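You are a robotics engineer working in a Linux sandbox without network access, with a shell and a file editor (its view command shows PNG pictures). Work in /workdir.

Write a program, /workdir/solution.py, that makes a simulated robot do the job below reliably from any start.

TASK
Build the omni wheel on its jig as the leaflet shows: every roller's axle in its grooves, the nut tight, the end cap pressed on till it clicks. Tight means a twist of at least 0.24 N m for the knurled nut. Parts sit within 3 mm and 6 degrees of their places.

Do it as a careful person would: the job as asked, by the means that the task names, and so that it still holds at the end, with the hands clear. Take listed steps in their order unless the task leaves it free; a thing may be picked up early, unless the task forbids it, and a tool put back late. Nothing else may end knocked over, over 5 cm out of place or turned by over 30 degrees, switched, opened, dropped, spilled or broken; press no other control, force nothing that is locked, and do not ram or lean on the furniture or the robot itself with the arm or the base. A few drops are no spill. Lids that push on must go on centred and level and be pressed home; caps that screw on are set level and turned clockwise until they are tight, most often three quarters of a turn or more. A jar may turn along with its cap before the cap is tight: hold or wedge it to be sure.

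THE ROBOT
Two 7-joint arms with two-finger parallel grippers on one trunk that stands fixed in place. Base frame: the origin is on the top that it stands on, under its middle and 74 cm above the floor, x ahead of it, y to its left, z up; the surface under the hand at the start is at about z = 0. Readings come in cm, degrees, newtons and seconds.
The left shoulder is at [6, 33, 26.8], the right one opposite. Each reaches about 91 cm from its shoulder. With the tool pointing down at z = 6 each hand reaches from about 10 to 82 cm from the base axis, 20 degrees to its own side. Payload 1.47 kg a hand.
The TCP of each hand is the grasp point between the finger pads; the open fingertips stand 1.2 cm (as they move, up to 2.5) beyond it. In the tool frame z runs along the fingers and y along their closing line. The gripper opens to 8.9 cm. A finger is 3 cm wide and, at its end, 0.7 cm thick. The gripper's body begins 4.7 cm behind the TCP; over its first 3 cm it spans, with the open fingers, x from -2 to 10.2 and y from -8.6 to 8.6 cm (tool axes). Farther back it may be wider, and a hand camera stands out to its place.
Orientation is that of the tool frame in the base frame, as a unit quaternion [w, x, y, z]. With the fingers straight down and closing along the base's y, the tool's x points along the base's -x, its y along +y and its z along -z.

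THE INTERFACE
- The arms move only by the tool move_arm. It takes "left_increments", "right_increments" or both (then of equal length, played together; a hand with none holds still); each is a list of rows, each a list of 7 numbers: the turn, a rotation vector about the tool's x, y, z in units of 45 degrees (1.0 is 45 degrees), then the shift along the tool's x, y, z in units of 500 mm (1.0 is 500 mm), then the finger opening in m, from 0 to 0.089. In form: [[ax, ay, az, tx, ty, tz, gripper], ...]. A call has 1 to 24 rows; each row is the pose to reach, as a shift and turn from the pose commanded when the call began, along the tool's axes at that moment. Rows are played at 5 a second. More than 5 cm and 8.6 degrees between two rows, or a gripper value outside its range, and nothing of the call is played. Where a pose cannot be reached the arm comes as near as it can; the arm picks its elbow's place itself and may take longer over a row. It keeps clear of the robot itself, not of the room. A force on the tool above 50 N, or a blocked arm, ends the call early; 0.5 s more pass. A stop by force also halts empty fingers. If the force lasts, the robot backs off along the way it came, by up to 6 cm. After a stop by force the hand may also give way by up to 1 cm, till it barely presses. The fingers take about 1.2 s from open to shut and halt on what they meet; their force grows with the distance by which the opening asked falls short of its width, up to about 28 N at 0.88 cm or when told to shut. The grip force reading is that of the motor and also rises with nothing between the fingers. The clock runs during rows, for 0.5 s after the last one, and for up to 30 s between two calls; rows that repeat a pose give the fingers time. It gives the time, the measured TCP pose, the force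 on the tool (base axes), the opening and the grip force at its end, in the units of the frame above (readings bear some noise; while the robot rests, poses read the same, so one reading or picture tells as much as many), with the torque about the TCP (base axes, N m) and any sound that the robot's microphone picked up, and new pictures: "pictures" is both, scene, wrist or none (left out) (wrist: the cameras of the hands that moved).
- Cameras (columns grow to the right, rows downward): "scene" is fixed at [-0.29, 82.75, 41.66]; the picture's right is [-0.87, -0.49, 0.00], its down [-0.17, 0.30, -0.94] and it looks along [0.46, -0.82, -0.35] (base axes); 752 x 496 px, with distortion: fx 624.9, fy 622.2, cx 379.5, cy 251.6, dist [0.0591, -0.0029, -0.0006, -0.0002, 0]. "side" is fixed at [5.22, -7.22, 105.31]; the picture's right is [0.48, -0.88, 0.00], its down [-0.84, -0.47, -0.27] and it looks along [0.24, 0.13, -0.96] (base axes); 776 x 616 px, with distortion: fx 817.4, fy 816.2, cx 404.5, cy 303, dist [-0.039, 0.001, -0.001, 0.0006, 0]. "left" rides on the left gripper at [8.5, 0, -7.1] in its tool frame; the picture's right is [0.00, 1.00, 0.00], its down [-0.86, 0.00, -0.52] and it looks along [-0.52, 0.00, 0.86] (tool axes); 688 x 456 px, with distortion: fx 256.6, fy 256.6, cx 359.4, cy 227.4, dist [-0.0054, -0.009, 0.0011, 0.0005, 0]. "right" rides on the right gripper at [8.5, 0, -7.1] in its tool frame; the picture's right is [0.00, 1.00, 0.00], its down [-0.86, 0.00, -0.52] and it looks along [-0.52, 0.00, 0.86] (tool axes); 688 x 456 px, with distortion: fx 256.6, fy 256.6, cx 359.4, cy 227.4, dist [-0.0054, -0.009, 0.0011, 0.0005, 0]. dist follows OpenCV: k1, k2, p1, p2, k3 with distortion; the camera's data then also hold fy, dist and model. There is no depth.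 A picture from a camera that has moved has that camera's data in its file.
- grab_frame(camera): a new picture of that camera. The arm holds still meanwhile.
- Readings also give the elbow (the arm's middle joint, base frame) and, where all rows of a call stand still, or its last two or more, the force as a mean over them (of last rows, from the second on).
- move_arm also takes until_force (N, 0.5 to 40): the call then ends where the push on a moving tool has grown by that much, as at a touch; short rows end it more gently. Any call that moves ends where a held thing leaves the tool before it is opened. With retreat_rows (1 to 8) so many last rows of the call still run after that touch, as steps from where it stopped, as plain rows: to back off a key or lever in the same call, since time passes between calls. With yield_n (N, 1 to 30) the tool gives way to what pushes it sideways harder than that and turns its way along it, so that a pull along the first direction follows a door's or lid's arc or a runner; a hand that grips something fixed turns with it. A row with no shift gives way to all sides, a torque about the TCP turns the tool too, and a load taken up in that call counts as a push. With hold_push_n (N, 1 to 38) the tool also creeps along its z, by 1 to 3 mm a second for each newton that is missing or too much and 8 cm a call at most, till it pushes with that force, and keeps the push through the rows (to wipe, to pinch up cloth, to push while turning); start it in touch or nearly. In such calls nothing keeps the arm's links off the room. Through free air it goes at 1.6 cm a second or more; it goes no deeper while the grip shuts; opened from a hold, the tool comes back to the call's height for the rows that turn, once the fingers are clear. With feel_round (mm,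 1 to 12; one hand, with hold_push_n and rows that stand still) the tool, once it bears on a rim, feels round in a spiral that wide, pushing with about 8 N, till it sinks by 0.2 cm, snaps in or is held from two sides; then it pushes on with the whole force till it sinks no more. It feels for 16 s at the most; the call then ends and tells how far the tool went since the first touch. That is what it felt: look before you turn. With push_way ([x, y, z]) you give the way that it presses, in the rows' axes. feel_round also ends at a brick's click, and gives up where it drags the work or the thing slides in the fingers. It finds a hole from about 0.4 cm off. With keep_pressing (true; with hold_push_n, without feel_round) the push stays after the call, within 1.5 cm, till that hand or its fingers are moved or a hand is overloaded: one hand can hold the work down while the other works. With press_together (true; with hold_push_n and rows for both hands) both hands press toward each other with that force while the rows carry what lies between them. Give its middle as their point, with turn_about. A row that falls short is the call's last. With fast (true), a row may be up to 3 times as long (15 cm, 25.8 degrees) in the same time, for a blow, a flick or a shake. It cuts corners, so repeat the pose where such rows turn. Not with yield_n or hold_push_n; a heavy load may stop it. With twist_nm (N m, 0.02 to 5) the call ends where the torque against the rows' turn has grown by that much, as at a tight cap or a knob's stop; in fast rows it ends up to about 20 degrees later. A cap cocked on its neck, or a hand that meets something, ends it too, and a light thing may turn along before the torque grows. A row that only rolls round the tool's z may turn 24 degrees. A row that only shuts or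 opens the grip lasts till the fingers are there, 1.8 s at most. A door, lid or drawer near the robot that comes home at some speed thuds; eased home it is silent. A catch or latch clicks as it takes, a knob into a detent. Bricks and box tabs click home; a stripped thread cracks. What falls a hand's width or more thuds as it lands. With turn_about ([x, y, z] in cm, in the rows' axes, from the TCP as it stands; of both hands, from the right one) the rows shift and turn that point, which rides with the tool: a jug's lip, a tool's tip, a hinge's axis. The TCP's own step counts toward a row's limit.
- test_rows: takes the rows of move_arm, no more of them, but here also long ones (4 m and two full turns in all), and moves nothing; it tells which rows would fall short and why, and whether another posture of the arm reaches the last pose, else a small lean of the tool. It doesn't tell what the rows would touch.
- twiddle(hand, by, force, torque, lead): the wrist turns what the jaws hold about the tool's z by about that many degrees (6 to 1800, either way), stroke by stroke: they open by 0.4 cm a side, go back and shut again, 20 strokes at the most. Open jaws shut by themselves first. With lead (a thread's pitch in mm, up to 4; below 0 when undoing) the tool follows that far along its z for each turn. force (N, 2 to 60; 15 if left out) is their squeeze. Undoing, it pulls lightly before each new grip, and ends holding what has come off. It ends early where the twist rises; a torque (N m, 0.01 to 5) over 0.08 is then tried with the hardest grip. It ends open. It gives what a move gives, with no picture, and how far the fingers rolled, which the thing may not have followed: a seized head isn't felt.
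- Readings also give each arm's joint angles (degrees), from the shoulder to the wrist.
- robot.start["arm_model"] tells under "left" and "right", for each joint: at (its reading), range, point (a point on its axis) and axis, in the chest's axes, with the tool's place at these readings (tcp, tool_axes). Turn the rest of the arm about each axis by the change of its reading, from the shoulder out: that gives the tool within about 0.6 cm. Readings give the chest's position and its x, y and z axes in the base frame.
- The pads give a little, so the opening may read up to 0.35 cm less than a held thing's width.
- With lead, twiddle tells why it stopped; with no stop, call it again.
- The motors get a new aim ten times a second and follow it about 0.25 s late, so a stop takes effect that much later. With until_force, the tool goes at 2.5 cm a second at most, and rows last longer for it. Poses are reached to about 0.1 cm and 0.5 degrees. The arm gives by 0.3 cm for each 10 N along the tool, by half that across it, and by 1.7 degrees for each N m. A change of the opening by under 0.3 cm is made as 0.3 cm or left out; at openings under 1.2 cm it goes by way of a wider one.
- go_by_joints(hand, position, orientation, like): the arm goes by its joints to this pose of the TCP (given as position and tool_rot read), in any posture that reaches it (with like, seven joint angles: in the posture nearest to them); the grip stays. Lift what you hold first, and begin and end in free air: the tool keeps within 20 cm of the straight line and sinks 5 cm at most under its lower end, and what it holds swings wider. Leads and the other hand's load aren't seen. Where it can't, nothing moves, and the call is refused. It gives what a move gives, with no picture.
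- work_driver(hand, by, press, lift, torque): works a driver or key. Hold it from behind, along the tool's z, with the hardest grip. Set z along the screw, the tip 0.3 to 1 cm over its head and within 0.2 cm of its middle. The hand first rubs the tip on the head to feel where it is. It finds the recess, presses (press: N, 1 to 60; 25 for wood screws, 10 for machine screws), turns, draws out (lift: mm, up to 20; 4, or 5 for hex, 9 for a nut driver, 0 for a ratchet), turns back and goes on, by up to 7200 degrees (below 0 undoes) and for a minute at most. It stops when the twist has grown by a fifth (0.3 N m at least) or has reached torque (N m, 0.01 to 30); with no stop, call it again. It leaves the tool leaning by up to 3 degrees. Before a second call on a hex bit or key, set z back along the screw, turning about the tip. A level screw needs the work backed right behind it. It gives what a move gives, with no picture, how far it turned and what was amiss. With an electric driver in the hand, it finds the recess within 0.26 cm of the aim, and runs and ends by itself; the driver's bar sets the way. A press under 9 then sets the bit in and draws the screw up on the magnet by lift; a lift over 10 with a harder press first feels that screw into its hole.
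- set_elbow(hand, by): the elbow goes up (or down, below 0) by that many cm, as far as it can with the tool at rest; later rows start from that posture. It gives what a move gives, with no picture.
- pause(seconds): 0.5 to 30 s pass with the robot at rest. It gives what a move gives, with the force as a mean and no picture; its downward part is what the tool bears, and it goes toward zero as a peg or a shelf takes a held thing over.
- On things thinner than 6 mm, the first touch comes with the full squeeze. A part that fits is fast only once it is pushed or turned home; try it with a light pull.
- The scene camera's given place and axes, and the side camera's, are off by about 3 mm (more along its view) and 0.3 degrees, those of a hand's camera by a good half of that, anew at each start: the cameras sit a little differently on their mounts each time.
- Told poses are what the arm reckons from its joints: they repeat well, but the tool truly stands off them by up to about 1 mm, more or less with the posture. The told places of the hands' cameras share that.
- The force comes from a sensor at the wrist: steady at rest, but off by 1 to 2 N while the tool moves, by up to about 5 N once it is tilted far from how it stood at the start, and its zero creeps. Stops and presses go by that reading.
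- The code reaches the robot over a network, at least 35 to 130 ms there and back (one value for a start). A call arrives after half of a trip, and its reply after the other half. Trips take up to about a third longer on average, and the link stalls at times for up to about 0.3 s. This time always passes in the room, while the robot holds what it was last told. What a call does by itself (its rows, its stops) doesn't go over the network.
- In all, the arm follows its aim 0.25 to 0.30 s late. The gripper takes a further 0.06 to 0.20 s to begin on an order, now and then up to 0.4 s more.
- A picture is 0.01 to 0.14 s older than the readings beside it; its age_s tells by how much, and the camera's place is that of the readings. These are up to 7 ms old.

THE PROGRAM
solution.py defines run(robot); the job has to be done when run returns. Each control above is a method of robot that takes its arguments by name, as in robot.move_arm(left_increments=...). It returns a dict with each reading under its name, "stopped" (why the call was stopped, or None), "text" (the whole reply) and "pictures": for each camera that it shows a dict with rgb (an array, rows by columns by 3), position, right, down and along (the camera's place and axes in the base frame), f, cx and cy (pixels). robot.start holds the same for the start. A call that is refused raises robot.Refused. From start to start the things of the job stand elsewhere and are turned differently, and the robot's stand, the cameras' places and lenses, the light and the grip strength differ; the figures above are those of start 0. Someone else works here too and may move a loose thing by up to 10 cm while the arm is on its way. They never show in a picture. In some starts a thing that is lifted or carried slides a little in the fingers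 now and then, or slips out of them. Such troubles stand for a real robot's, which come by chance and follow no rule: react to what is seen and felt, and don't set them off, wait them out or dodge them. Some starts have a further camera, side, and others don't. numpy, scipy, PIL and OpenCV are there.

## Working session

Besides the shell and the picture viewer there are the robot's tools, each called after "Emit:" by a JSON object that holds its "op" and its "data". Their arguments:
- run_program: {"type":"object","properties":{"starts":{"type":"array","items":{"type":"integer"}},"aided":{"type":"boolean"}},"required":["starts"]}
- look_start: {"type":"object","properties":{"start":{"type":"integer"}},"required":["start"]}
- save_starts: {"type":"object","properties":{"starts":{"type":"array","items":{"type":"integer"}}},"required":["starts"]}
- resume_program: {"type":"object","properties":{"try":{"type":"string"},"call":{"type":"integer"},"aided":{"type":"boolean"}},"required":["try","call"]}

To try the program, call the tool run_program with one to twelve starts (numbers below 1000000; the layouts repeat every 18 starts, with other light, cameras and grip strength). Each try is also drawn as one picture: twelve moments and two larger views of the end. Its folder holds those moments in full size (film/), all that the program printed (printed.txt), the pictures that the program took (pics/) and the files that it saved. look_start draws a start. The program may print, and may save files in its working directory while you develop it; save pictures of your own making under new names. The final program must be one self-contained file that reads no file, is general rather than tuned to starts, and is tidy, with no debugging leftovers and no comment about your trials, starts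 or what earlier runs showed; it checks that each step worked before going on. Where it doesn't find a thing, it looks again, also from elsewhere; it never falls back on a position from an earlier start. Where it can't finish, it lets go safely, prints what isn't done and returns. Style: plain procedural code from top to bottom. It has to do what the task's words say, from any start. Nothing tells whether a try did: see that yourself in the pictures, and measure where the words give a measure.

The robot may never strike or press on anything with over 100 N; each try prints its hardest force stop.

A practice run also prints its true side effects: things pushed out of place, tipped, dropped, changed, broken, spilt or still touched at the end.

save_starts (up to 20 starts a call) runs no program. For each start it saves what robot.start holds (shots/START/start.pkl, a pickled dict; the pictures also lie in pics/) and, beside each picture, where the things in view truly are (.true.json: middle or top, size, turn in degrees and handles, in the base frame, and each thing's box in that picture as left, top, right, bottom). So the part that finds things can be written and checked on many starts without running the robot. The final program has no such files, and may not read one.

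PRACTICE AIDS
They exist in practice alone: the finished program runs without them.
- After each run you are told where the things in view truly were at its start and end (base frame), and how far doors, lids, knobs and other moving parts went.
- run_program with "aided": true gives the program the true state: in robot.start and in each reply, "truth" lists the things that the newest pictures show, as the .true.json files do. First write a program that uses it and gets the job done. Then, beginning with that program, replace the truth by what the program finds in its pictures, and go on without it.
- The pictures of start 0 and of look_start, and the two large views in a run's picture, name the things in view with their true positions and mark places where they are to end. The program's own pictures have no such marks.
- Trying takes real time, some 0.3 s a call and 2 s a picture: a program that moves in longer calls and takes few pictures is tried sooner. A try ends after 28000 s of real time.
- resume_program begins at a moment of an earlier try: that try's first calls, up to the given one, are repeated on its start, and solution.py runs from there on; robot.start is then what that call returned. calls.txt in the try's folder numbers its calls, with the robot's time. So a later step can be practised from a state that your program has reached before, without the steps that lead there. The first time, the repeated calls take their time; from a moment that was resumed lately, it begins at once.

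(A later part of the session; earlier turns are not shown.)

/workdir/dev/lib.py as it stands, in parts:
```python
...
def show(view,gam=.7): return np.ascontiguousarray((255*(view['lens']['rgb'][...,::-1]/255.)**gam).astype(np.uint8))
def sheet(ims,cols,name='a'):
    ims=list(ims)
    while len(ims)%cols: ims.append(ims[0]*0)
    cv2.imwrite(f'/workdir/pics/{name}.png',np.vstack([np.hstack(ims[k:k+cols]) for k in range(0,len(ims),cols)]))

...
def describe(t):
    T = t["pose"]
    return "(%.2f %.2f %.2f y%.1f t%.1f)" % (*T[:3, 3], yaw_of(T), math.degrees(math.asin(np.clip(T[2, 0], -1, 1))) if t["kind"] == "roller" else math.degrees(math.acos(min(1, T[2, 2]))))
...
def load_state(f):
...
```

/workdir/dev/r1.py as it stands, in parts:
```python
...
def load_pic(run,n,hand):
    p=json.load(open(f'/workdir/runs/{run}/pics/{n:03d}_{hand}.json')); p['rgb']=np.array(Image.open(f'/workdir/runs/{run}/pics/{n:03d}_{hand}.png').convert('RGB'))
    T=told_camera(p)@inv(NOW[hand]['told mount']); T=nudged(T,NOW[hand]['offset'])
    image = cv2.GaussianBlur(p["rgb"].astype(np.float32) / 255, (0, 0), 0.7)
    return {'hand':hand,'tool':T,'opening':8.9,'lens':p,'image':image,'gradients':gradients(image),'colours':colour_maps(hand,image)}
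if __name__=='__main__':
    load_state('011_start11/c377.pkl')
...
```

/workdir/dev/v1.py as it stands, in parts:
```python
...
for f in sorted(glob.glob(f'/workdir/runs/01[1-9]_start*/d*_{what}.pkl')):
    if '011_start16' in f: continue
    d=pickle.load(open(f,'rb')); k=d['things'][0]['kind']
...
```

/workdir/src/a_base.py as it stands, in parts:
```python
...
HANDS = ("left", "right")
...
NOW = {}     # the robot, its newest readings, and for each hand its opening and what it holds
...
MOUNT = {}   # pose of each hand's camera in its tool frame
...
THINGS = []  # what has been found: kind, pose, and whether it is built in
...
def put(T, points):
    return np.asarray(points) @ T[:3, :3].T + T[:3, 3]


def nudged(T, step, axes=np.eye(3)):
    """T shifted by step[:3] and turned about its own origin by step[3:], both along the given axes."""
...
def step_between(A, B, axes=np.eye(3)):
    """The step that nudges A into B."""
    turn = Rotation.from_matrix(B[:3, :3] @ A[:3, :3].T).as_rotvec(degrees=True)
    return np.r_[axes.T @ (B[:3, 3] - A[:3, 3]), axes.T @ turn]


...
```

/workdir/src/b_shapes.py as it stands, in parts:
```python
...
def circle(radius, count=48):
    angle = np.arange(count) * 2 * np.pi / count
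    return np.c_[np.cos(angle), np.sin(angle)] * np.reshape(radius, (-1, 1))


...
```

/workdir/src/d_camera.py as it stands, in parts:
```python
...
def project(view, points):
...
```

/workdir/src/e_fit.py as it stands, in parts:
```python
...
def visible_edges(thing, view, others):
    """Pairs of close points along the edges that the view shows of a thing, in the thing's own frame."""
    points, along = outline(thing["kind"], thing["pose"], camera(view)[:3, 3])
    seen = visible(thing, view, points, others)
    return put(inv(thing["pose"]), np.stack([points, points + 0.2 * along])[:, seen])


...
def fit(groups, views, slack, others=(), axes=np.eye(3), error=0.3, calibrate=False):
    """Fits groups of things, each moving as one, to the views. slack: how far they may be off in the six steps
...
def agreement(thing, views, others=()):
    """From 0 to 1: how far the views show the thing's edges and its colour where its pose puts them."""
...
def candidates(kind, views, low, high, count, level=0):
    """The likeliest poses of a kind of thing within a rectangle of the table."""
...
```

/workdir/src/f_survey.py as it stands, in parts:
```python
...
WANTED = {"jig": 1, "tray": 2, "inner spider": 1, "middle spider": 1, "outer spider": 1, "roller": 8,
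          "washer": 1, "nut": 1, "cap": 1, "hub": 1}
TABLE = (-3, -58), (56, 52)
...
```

View /workdir/pics/a.png

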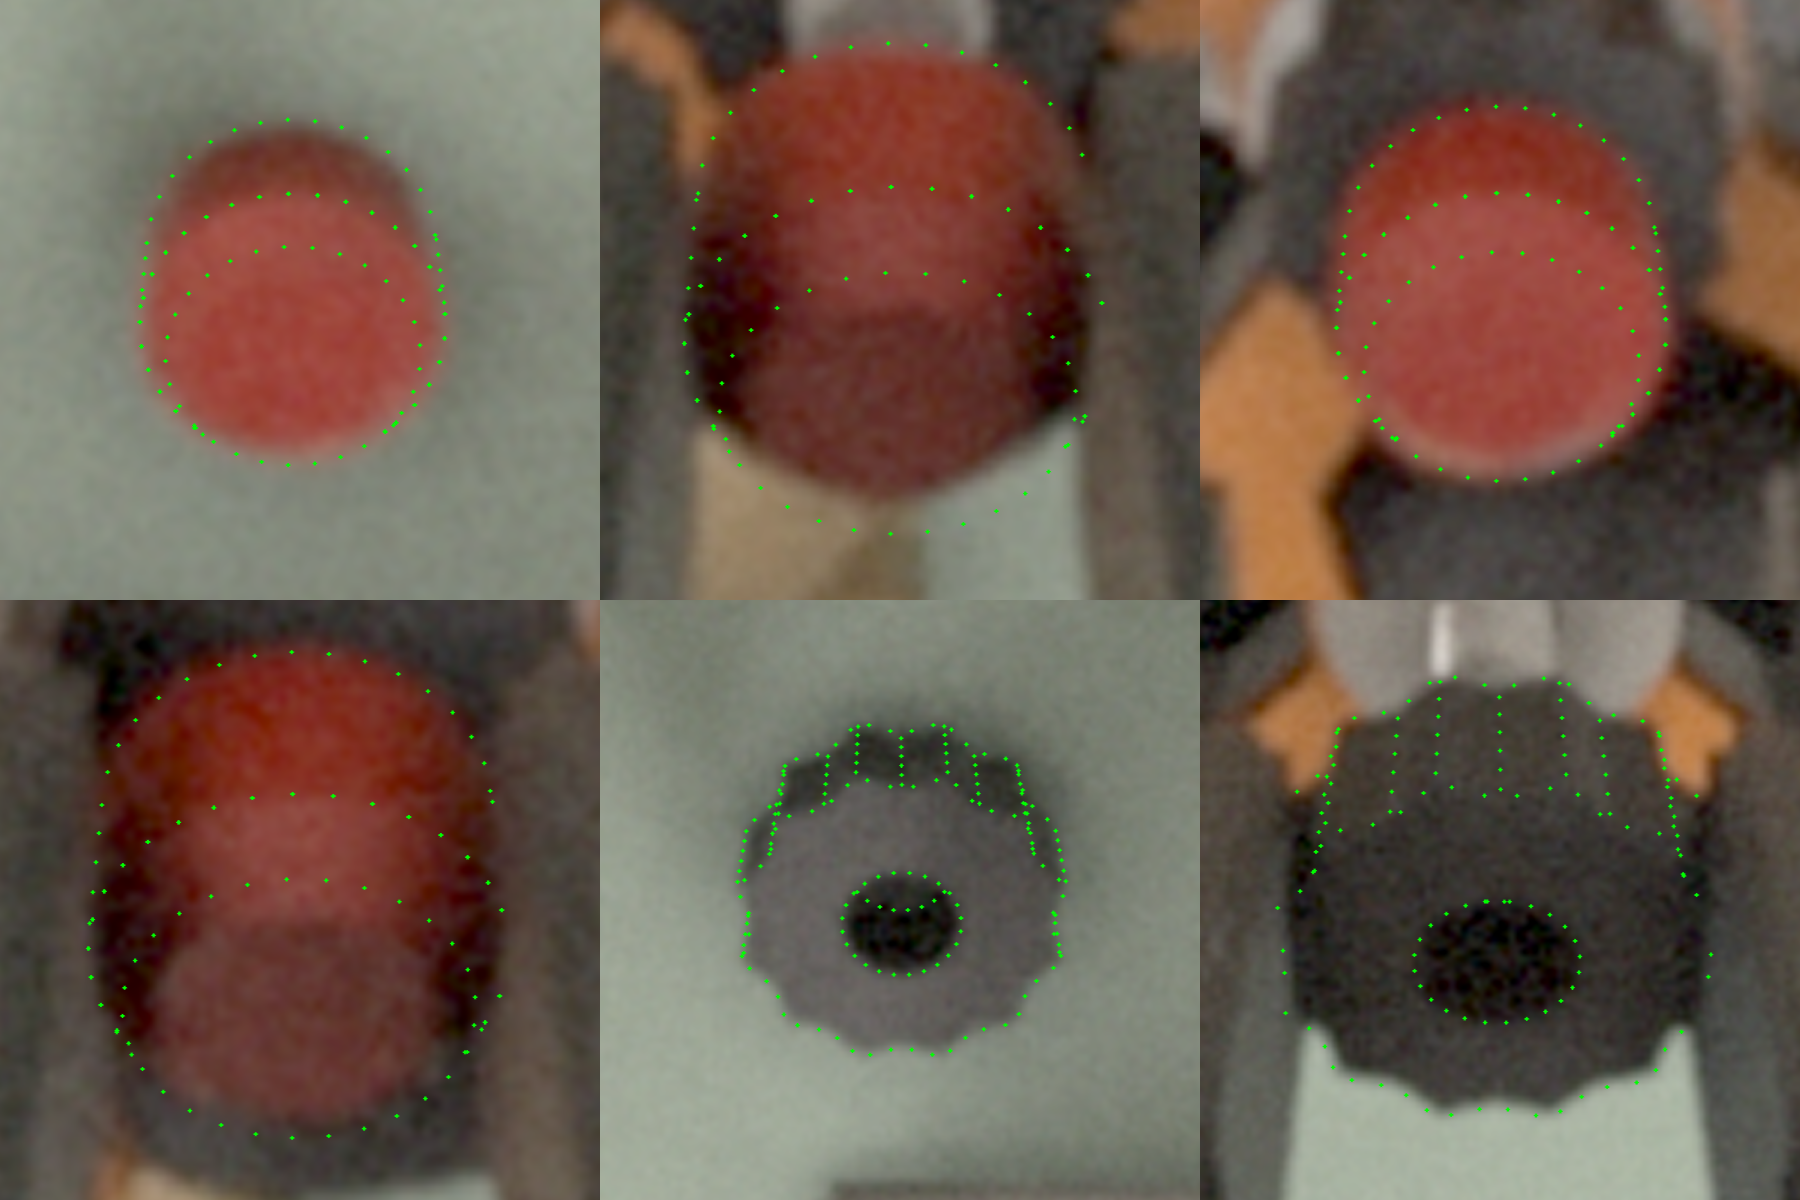

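```bash
cd /workdir && cp -r src /tmp/src_bak1 && cat > dev/cal.py <<'E'
exec(open('/workdir/dev/r1.py').read().split("if __name__")[0])
def load_cal(run):
    load_state(sorted(glob.glob(f'/workdir/runs/{run}/c0*.pkl'))[0])
    n=int(sorted(glob.glob(f'/workdir/runs/{run}/c0*.pkl'))[0][-7:-4])
    got={h:MOUNT[h] for h in HANDS}
    for h in HANDS: NOW[h]['offset']=np.zeros(3); MOUNT[h]=NOW[h]['told mount']
    fs=sorted(glob.glob(f'/workdir/runs/{run}/pics/*.json'))
    fs=[f.split('/')[-1][:-5].split('_') for f in fs]; fs=[(int(a),b) for a,b in fs if int(a)>0][:14]
    views=[load_pic(run,a,b) for a,b in fs]
    for v in views[6:]: pass
    THINGS.clear()
    return views[:6],{'left':views[6:10],'right':views[10:14]},got
if __name__=='__main__':
    sv,near,got=load_cal('011_start16')
    for kind, count in WANTED.items():
        THINGS.extend(candidates(kind, sv, *TABLE, count) if kind == "jig" or "spider" in kind else [])
    for t in THINGS: print(t['kind'],describe(t))
    ims=[]
    for v in near['left']:
        im=show(v)
        for w in THINGS:
            for q in project(v,put(w['pose'],visible_edges(w,v,[])[0])): cv2.circle(im,tuple(np.round(q*8).astype(int)),5,(0,255,0),-1,16,3)
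        ims.append(im)
    sheet(ims,2)
E
python3 dev/cal.py
```

```text
jig (23.80 0.20 0.00 y0.0 t0.0)
inner spider (19.80 -16.00 0.00 y25.0 t0.0)
middle spider (35.40 -14.60 0.00 y0.0 t0.0)
outer spider (22.40 -35.80 0.00 y15.0 t0.0)
```

View /workdir/pics/a.png

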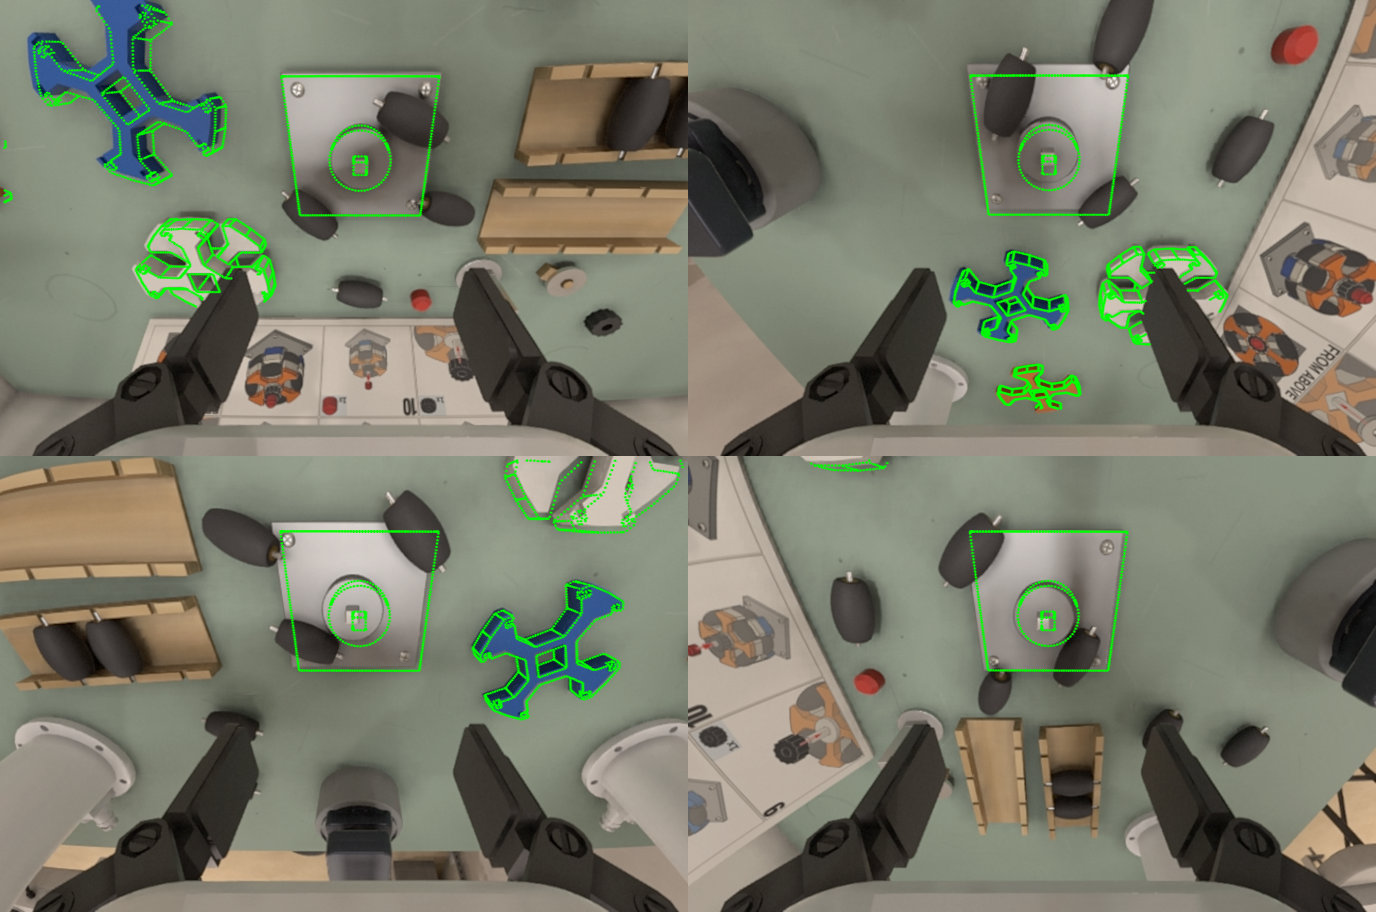

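```bash
cd /workdir && cat > dev/cal2.py <<'E'
exec(open('/workdir/dev/cal.py').read().split("if __name__")[0])
rng=np.random.default_rng(int(sys.argv[1]))
def cal(hand,near,sv,things,errors):
    views=near+[v for v in sv if v['hand']==hand]
    jig=dict(things[0])
    for e in errors: fit([[jig]],near,[.4,.4,0,0,0,2],error=e,calibrate=True)
    marks=[jig]
    for thing in [dict(t) for t in things[1:]]:
        for e in (.8,.3): fit([[thing]], near, [0.3, 0.3, 0, 0, 0, 2], error=e)
        if agreement(thing, near) > 0.3: marks.append(thing)
    for error in (0.4, 0.15):
        fit([[t] for t in marks], views, [0.3, 0.3, 0, 0, 0, 2], error=error, calibrate=True)
    return marks
for run in sys.argv[2:]:
    sv,near,got=load_cal('011_start'+run)
    things=[t for kind in WANTED if kind == "jig" or "spider" in kind for t in candidates(kind, sv, *TABLE, 1)]
    for hand in HANDS:
        out=[]
        for k in range(5):
            told=NOW[hand]['told mount']
            MOUNT[hand]=told if k==0 else nudged(got[hand],rng.normal(0,1,6)*[.25,.25,.3,.3,.3,.3],told[:3,:3])
            ts=[{**t,'pose':nudged(t['pose'],np.r_[rng.normal(0,.15,2)*(k>0),0])} for t in things]
            t0=time.time(); marks=cal(hand,near[hand],sv,ts,(1.2,.6,.25))
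            d=step_between(got[hand],MOUNT[hand],told[:3,:3])
            out.append('%.2f/%d/%.2f'%(agreement(marks[0],near[hand]),len(marks),norm(d[:3])))
        print(run,hand,out,'%.1fs'%(time.time()-t0),d,flush=True)
E
(python3 dev/cal2.py 1 16 0 7 > /tmp/a.txt & python3 dev/cal2.py 2 16 8 11 13 > /tmp/b.txt; wait); cat /tmp/a.txt /tmp/b.txt
```

```text
Traceback (most recent call last):
Traceback (most recent call last):
  File "/workdir/dev/cal2.py", line 1, in <module>
    exec(open('/workdir/dev/cal.py').read().split("if __name__")[0])
    ~~~~^^^^^^^^^^^^^^^^^^^^^^^^^^^^^^^^^^^^^^^^^^^^^^^^^^^^^^^^^^^^
  File "/workdir/dev/cal2.py", line 1, in <module>
    exec(open('/workdir/dev/cal.py').read().split("if __name__")[0])
    ~~~~^^^^^^^^^^^^^^^^^^^^^^^^^^^^^^^^^^^^^^^^^^^^^^^^^^^^^^^^^^^^
  File "<string>", line 1
    exec(open('/workdir/dev/r1.py').read().split("
                                                 ^
SyntaxError: unterminated string literal (detected at line 1)
  File "<string>", line 1
    exec(open('/workdir/dev/r1.py').read().split("
                                                 ^
SyntaxError: unterminated string literal (detected at line 1)
```

```bash
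cd /workdir && ls && wc -l src/*.py dev/hooks.py && cat src/a_base.py src/b_shapes.py
```

```text
__pycache__
dev
pics
runs
shots
solution.py
src
start0
   74 src/a_base.py
  163 src/b_shapes.py
  242 src/c_arms.py
   92 src/d_camera.py
  179 src/e_fit.py
  112 src/f_survey.py
  263 src/g_pick.py
  158 src/h_place.py
    8 src/i_finish.py
   78 src/z_run.py
   69 dev/hooks.py
 1438 total
"""Builds the omni wheel on its jig. Lengths are in cm, angles in degrees, poses are 4 x 4 matrices."""
import functools
import itertools
import math

import cv2
import numpy as np
from numpy.linalg import inv, norm
from scipy.spatial import cKDTree
from scipy.spatial.transform import Rotation

HANDS = ("left", "right")
DOWN = np.diag([-1.0, 1.0, -1.0, 1.0])  # fingers down, camera looking along x
NOW = {}     # the robot, its newest readings, and for each hand its opening and what it holds
ARM = {}     # kinematics of each arm
MOUNT = {}   # pose of each hand's camera in its tool frame
ROOM = {}    # the wall on the right and the leaflet
THINGS = []  # what has been found: kind, pose, and whether it is built in


# ---------------------------------------------------------------- poses

def pose(place=(0, 0, 0), yaw=0, pitch=0, roll=0):
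    T = np.eye(4)
    T[:3, :3] = Rotation.from_euler("ZYX", [yaw, pitch, roll], degrees=True).as_matrix()
    T[:3, 3] = place
    return T


def put(T, points):
    return np.asarray(points) @ T[:3, :3].T + T[:3, 3]


def nudged(T, step, axes=np.eye(3)):
    """T shifted by step[:3] and turned about its own origin by step[3:], both along the given axes."""
    step = np.r_[step, np.zeros(6 - len(step))]
    out = T.copy()
    out[:3, 3] += axes @ step[:3]
    out[:3, :3] = Rotation.from_rotvec(axes @ step[3:], degrees=True).as_matrix() @ T[:3, :3]
    return out


def raised(T, height):
    return nudged(T, [0, 0, height])


def step_between(A, B, axes=np.eye(3)):
    """The step that nudges A into B."""
    turn = Rotation.from_matrix(B[:3, :3] @ A[:3, :3].T).as_rotvec(degrees=True)
    return np.r_[axes.T @ (B[:3, 3] - A[:3, 3]), axes.T @ turn]


def yaw_of(T):
    return math.degrees(math.atan2(T[1, 0], T[0, 0]))


def tool(hand):
    T = pose(NOW["reply"][hand + "_position"] + NOW[hand]["offset"])
    T[:3, :3] = Rotation.from_quat(np.roll(NOW["reply"][hand + "_tool_rot"], -1)).as_matrix()
    return T


def joints(hand):
    return np.array(NOW["reply"][hand + "_joint angles"], float)


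def width(hand):
    return NOW["reply"][hand + "_width"]


def other(hand):
    return HANDS[hand == "left"]


# ---------------------------------------------------------------- shapes of the parts and the gripper

CELL = 0.025
SEAT = 4.84  # from the wheel's axis to a roller's axle


def circle(radius, count=48):
    angle = np.arange(count) * 2 * np.pi / count
    return np.c_[np.cos(angle), np.sin(angle)] * np.reshape(radius, (-1, 1))


def oblong(x, y, offset=(0, 0)):
    return np.array([[x, y], [-x, y], [-x, -y], [x, -y]]) + offset


def star(yaw, grooves=False):
    """Outline of a spider's layer with a notch for a roller toward yaw."""
    groove = [(4.6, 2.42), (4.6, 3.06), (5.07, 3.06), (5.07, 2.42)] * grooves
    half = np.array([(1.99, 1.1), (3.39, 2.42), *groove, (5.38, 2.42), (5.38, 3.09)])
    arm = np.vstack([half, [(4.3, 4.3)], half[::-1, ::-1]])
    return np.vstack([arm @ pose(yaw=yaw + 90 * k)[:2, :2].T for k in range(4)])


def spider(low, high, yaw, grooves=False):
    hole, floor = oblong(1.14, 1.14), high - 0.39 * grooves
    return [(star(yaw), low, floor, hole)] + [(star(yaw, True), floor, high, hole)] * grooves


def barrel(z):
    return 1.39 - 0.48 * (z / 2.33) ** 2


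# Each thing as flat slabs (outline, bottom, top, hole) and turned pieces (radius against height, bore).
SLABS = {
    "jig": [(oblong(5.37, 5.37), 0, 0.81, None), (oblong(0.44, 0.44), 2.75, 4.15, None)],
    "hub": [(oblong(1.085, 1.085), 0.58, 5.89, None)],
    "inner spider": spider(0, 1.65, 0, True),
    "middle spider": spider(0, 1.27, 0) + spider(1.27, 2.92, 45, True),
    "outer spider": spider(0, 0.88, 45),
    "nut": [(circle([1.79, 1.59] * 12, 24), 0, 1.38, circle(0.64, 24))],
    "rest": [(oblong(2.5, 0.8), 0, 1.0, None)],
    "tray": [(oblong(9.2, 3.2), 0, 0.3, None)] + [(oblong(9.2, 0.4, (0, y)), 0.3, 2.2, None) for y in (-2.8, 2.8)],
}
TURNED = {
    "jig": [([(2.2, 0.81), (2.2, 2.75)], 0)],
    "hub": [([(2.3, 0), (2.3, 0.58)], 0), ([(0.5, 5.89), (0.5, 9.06)], 0)],
    "washer": [([(1.9, 0), (1.9, 0.4)], 0.64)],
    "rest": [([(0.5, 1.0), (0.5, 1.7)], 0)],
    "wheel": [([(6.3, 3.3), (6.3, 9.2)], 0), ([(1.8, 9.2), (1.8, 12.2)], 0)],
    "cap": [([(1.1, 0), (1.1, 1.16)], 0), ([(1.1, 1.16), (0.7, 1.6)], 0)],
    "roller": [([(barrel(z), z) for z in np.linspace(-2.33, 2.33, 15)], 0),
               ([(0.15, -3.0), (0.15, -2.33)], 0), ([(0.15, 2.33), (0.15, 3.0)], 0)],
}


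def line_points(a, b):
    count = max(1, int(norm(b - a) / 0.2))
    points = a + ((np.arange(count) + 0.5) / count)[:, None] * (b - a)
    return np.c_[points, np.tile((b - a) / norm(b - a), (count, 1))]


def solid_at(model, points):
    cell = np.clip((points - model["low"]) / CELL + 0.5, 0, model["last"]).astype(np.intp)
    return (model["plan"][cell[..., 1], cell[..., 0]] & model["levels"][cell[..., 2]]) > 0


@functools.cache
def shape(kind):
    """A thing's volume, its sharp edges (point and direction), its round flanks and points all over its skin."""
    slabs, edges, flanks = list(SLABS.get(kind, [])), [], []
    rims = [(loop, z) for outline, low, high, hole in slabs for loop in (outline, hole) for z in (low, high)]
    for outline, low, high, hole in slabs:
        for corner in [*outline, *(hole if hole is not None and len(hole) == 4 else [])]:
            edges.append(line_points(np.r_[corner, low], np.r_[corner, high]))
    for profile, bore in TURNED.get(kind, []):
        hole = circle(bore, 24) if bore else None
        rims += [(loop, z) for r, z in (profile[0], profile[-1]) for loop in (circle(r, int(10 + 22 * r)), hole)]
        for (r0, z0), (r1, z1) in itertools.pairwise(profile):
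            slabs.append((circle(min(r0, r1)), z0, z1, hole))
            flanks += [(r, z, (r1 - r0) / (z1 - z0)) for r, z, *_ in line_points(np.array([r0, z0]), np.array([r1, z1]))]
    corners = np.array([(*p, z) for outline, low, high, _ in slabs for p in outline for z in (low, high)])
    model = {"low": corners.min(0) - 0.1, "high": corners.max(0) + 0.1, "flanks": np.reshape(flanks, (-1, 3)),
             "frame": pose(pitch=90 * (kind == "roller"))}
    size = np.ceil((model["high"] - model["low"]) / CELL).astype(int)
    model.update(last=size - 1, plan=np.zeros(size[1::-1], np.uint32), levels=np.zeros(size[2], np.uint32))
    heights = model["low"][2] + CELL * np.arange(size[2])
    for bit, (outline, low, high, hole) in enumerate(slabs):
        loops = [np.round((loop - model["low"][:2]) / CELL).astype(np.int32) for loop in (outline, hole) if loop is not None]
        mask = cv2.erode(cv2.fillPoly(np.zeros(size[1::-1], np.uint8), loops, 1), np.ones((3, 3)))
        model["plan"] |= mask.astype(np.uint32) << bit
        model["levels"] |= ((heights > low - 0.001) & (heights < high + 0.001)).astype(np.uint32) << bit
    level = np.vstack([line_points(np.r_[a, z], np.r_[b, z]) for loop, z in rims if loop is not None
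                       for a, b in zip(loop, np.roll(loop, -1, 0))])
    across = np.cross(level[:, 3:], [0, 0, 0.09])
    around = sum(solid_at(model, level[:, :3] + s * across + [0, 0, up]) for s in (-1, 1) for up in (-0.09, 0.09))
    model["edges"] = np.vstack(edges + [level[(around % 2 == 1) | (kind in ("roller", "cap"))]])
    grid = np.stack(np.meshgrid(*[np.arange(a + 0.16, b, 0.22) for a, b in zip(model["low"], model["high"])]), -1)
    grid = grid[solid_at(model, grid)]
    buried = np.all([solid_at(model, grid + d) for d in 0.23 * np.r_[np.eye(3), -np.eye(3)]], 0)
    model["skin"] = np.random.default_rng(0).permutation(np.vstack([grid[~buried], model["edges"][:, :3]]))
    return model


def skin(thing):
    model = shape(thing["kind"])
    return put(thing["pose"] @ model["frame"], model["skin"])


def outline(kind, T, eye):
    """Points and directions of the edges that the thing may show to this eye."""
    model = shape(kind)
    T = T @ model["frame"]
    eye, (r, z, slope), edges = put(inv(T), eye), model["flanks"].T, [model["edges"]]
    spread = (r + slope * (eye[2] - z)) / max(1e-6, norm(eye[:2]))
    for side in (1, -1):
        angle = math.atan2(eye[1], eye[0]) + side * np.arccos(np.clip(spread, -1, 1))
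        points = np.c_[r * np.cos(angle), r * np.sin(angle), z]
        along = np.cross(np.c_[np.cos(angle), np.sin(angle), -slope], points - eye)
        edges.append(np.c_[points, along / norm(along, axis=1)[:, None]][abs(spread) < 1])
    edges = np.vstack(edges)
    if kind == "washer":  # its sides mirror what is around them
        edges = edges[edges[:, 2] > 0.39]
    return put(T, edges[:, :3]), edges[:, 3:] @ T[:3, :3].T


def crossing(points, eye, low, high):
    """Where the sight lines from points (0) to the eye (1) enter and leave a box."""
    ray = eye - points + 1e-9
    a, b = (low - points) / ray, (high - points) / ray
    return np.maximum(np.minimum(a, b).max(-1), 0), np.minimum(np.maximum(a, b).min(-1), 1)


def hides(kind, T, points, eye):
    model = shape(kind)
    back = inv(T @ model["frame"])
    points, eye = put(back, points), put(back, eye)
    enter, leave = crossing(points, eye, model["low"], model["high"])
    enter = np.maximum(enter, 0.06 / norm(eye - points, axis=1))
    hidden = leave > enter
    share = enter[hidden, None] + (leave - enter)[hidden, None] * np.linspace(0, 1, 40) ** 1.5
    hidden[hidden] = solid_at(model, points[hidden, None] + share[..., None] * (eye - points[hidden, None])).any(1)
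    return hidden


def fingertip(opening):
    """How far the fingertips stand beyond the TCP; they swing on links."""
    return math.sqrt(5.7 ** 2 - (opening / 2 - 0.75) ** 2) - 3.17


def gripper_boxes(opening):
    """The gripper as boxes in the tool frame: their low corners and their high corners."""
    y, z = opening / 2, fingertip(opening)
    knuckle = 5.2 + 0.4 * opening
    half = [(-1.5, y, z - 1.4, 1.5, y + 0.72, z), (-1.5, y, z - 4.6, 1.5, y + 1.3, z - 1.4),
            (-2, 0, -7.5, 2, knuckle, -4.3), (-2.8, 0, -18, 2.8, 5.2, -6.5)]
    for k in range(4):
        out, depth = np.interp([k, k + 1], [0, 4], [y + 1.3, knuckle]), np.interp(k, [0, 4], [z - 3.7, -4.3])
        half.append((-1.7, out[0] - 1.5, -4.3, 1.7, out[1], depth))
    boxes = np.array(half + [(a, -e, c, d, -b, f) for a, b, c, d, e, f in half]
                     + [(6.8, -1.6, -10, 10.3, 1.6, -5.5), (2, -1, -14, 7, 1, -8.5), (-5, -2, -18, -2, 2, -7)])
    return boxes[:, :3], boxes[:, 3:]
```

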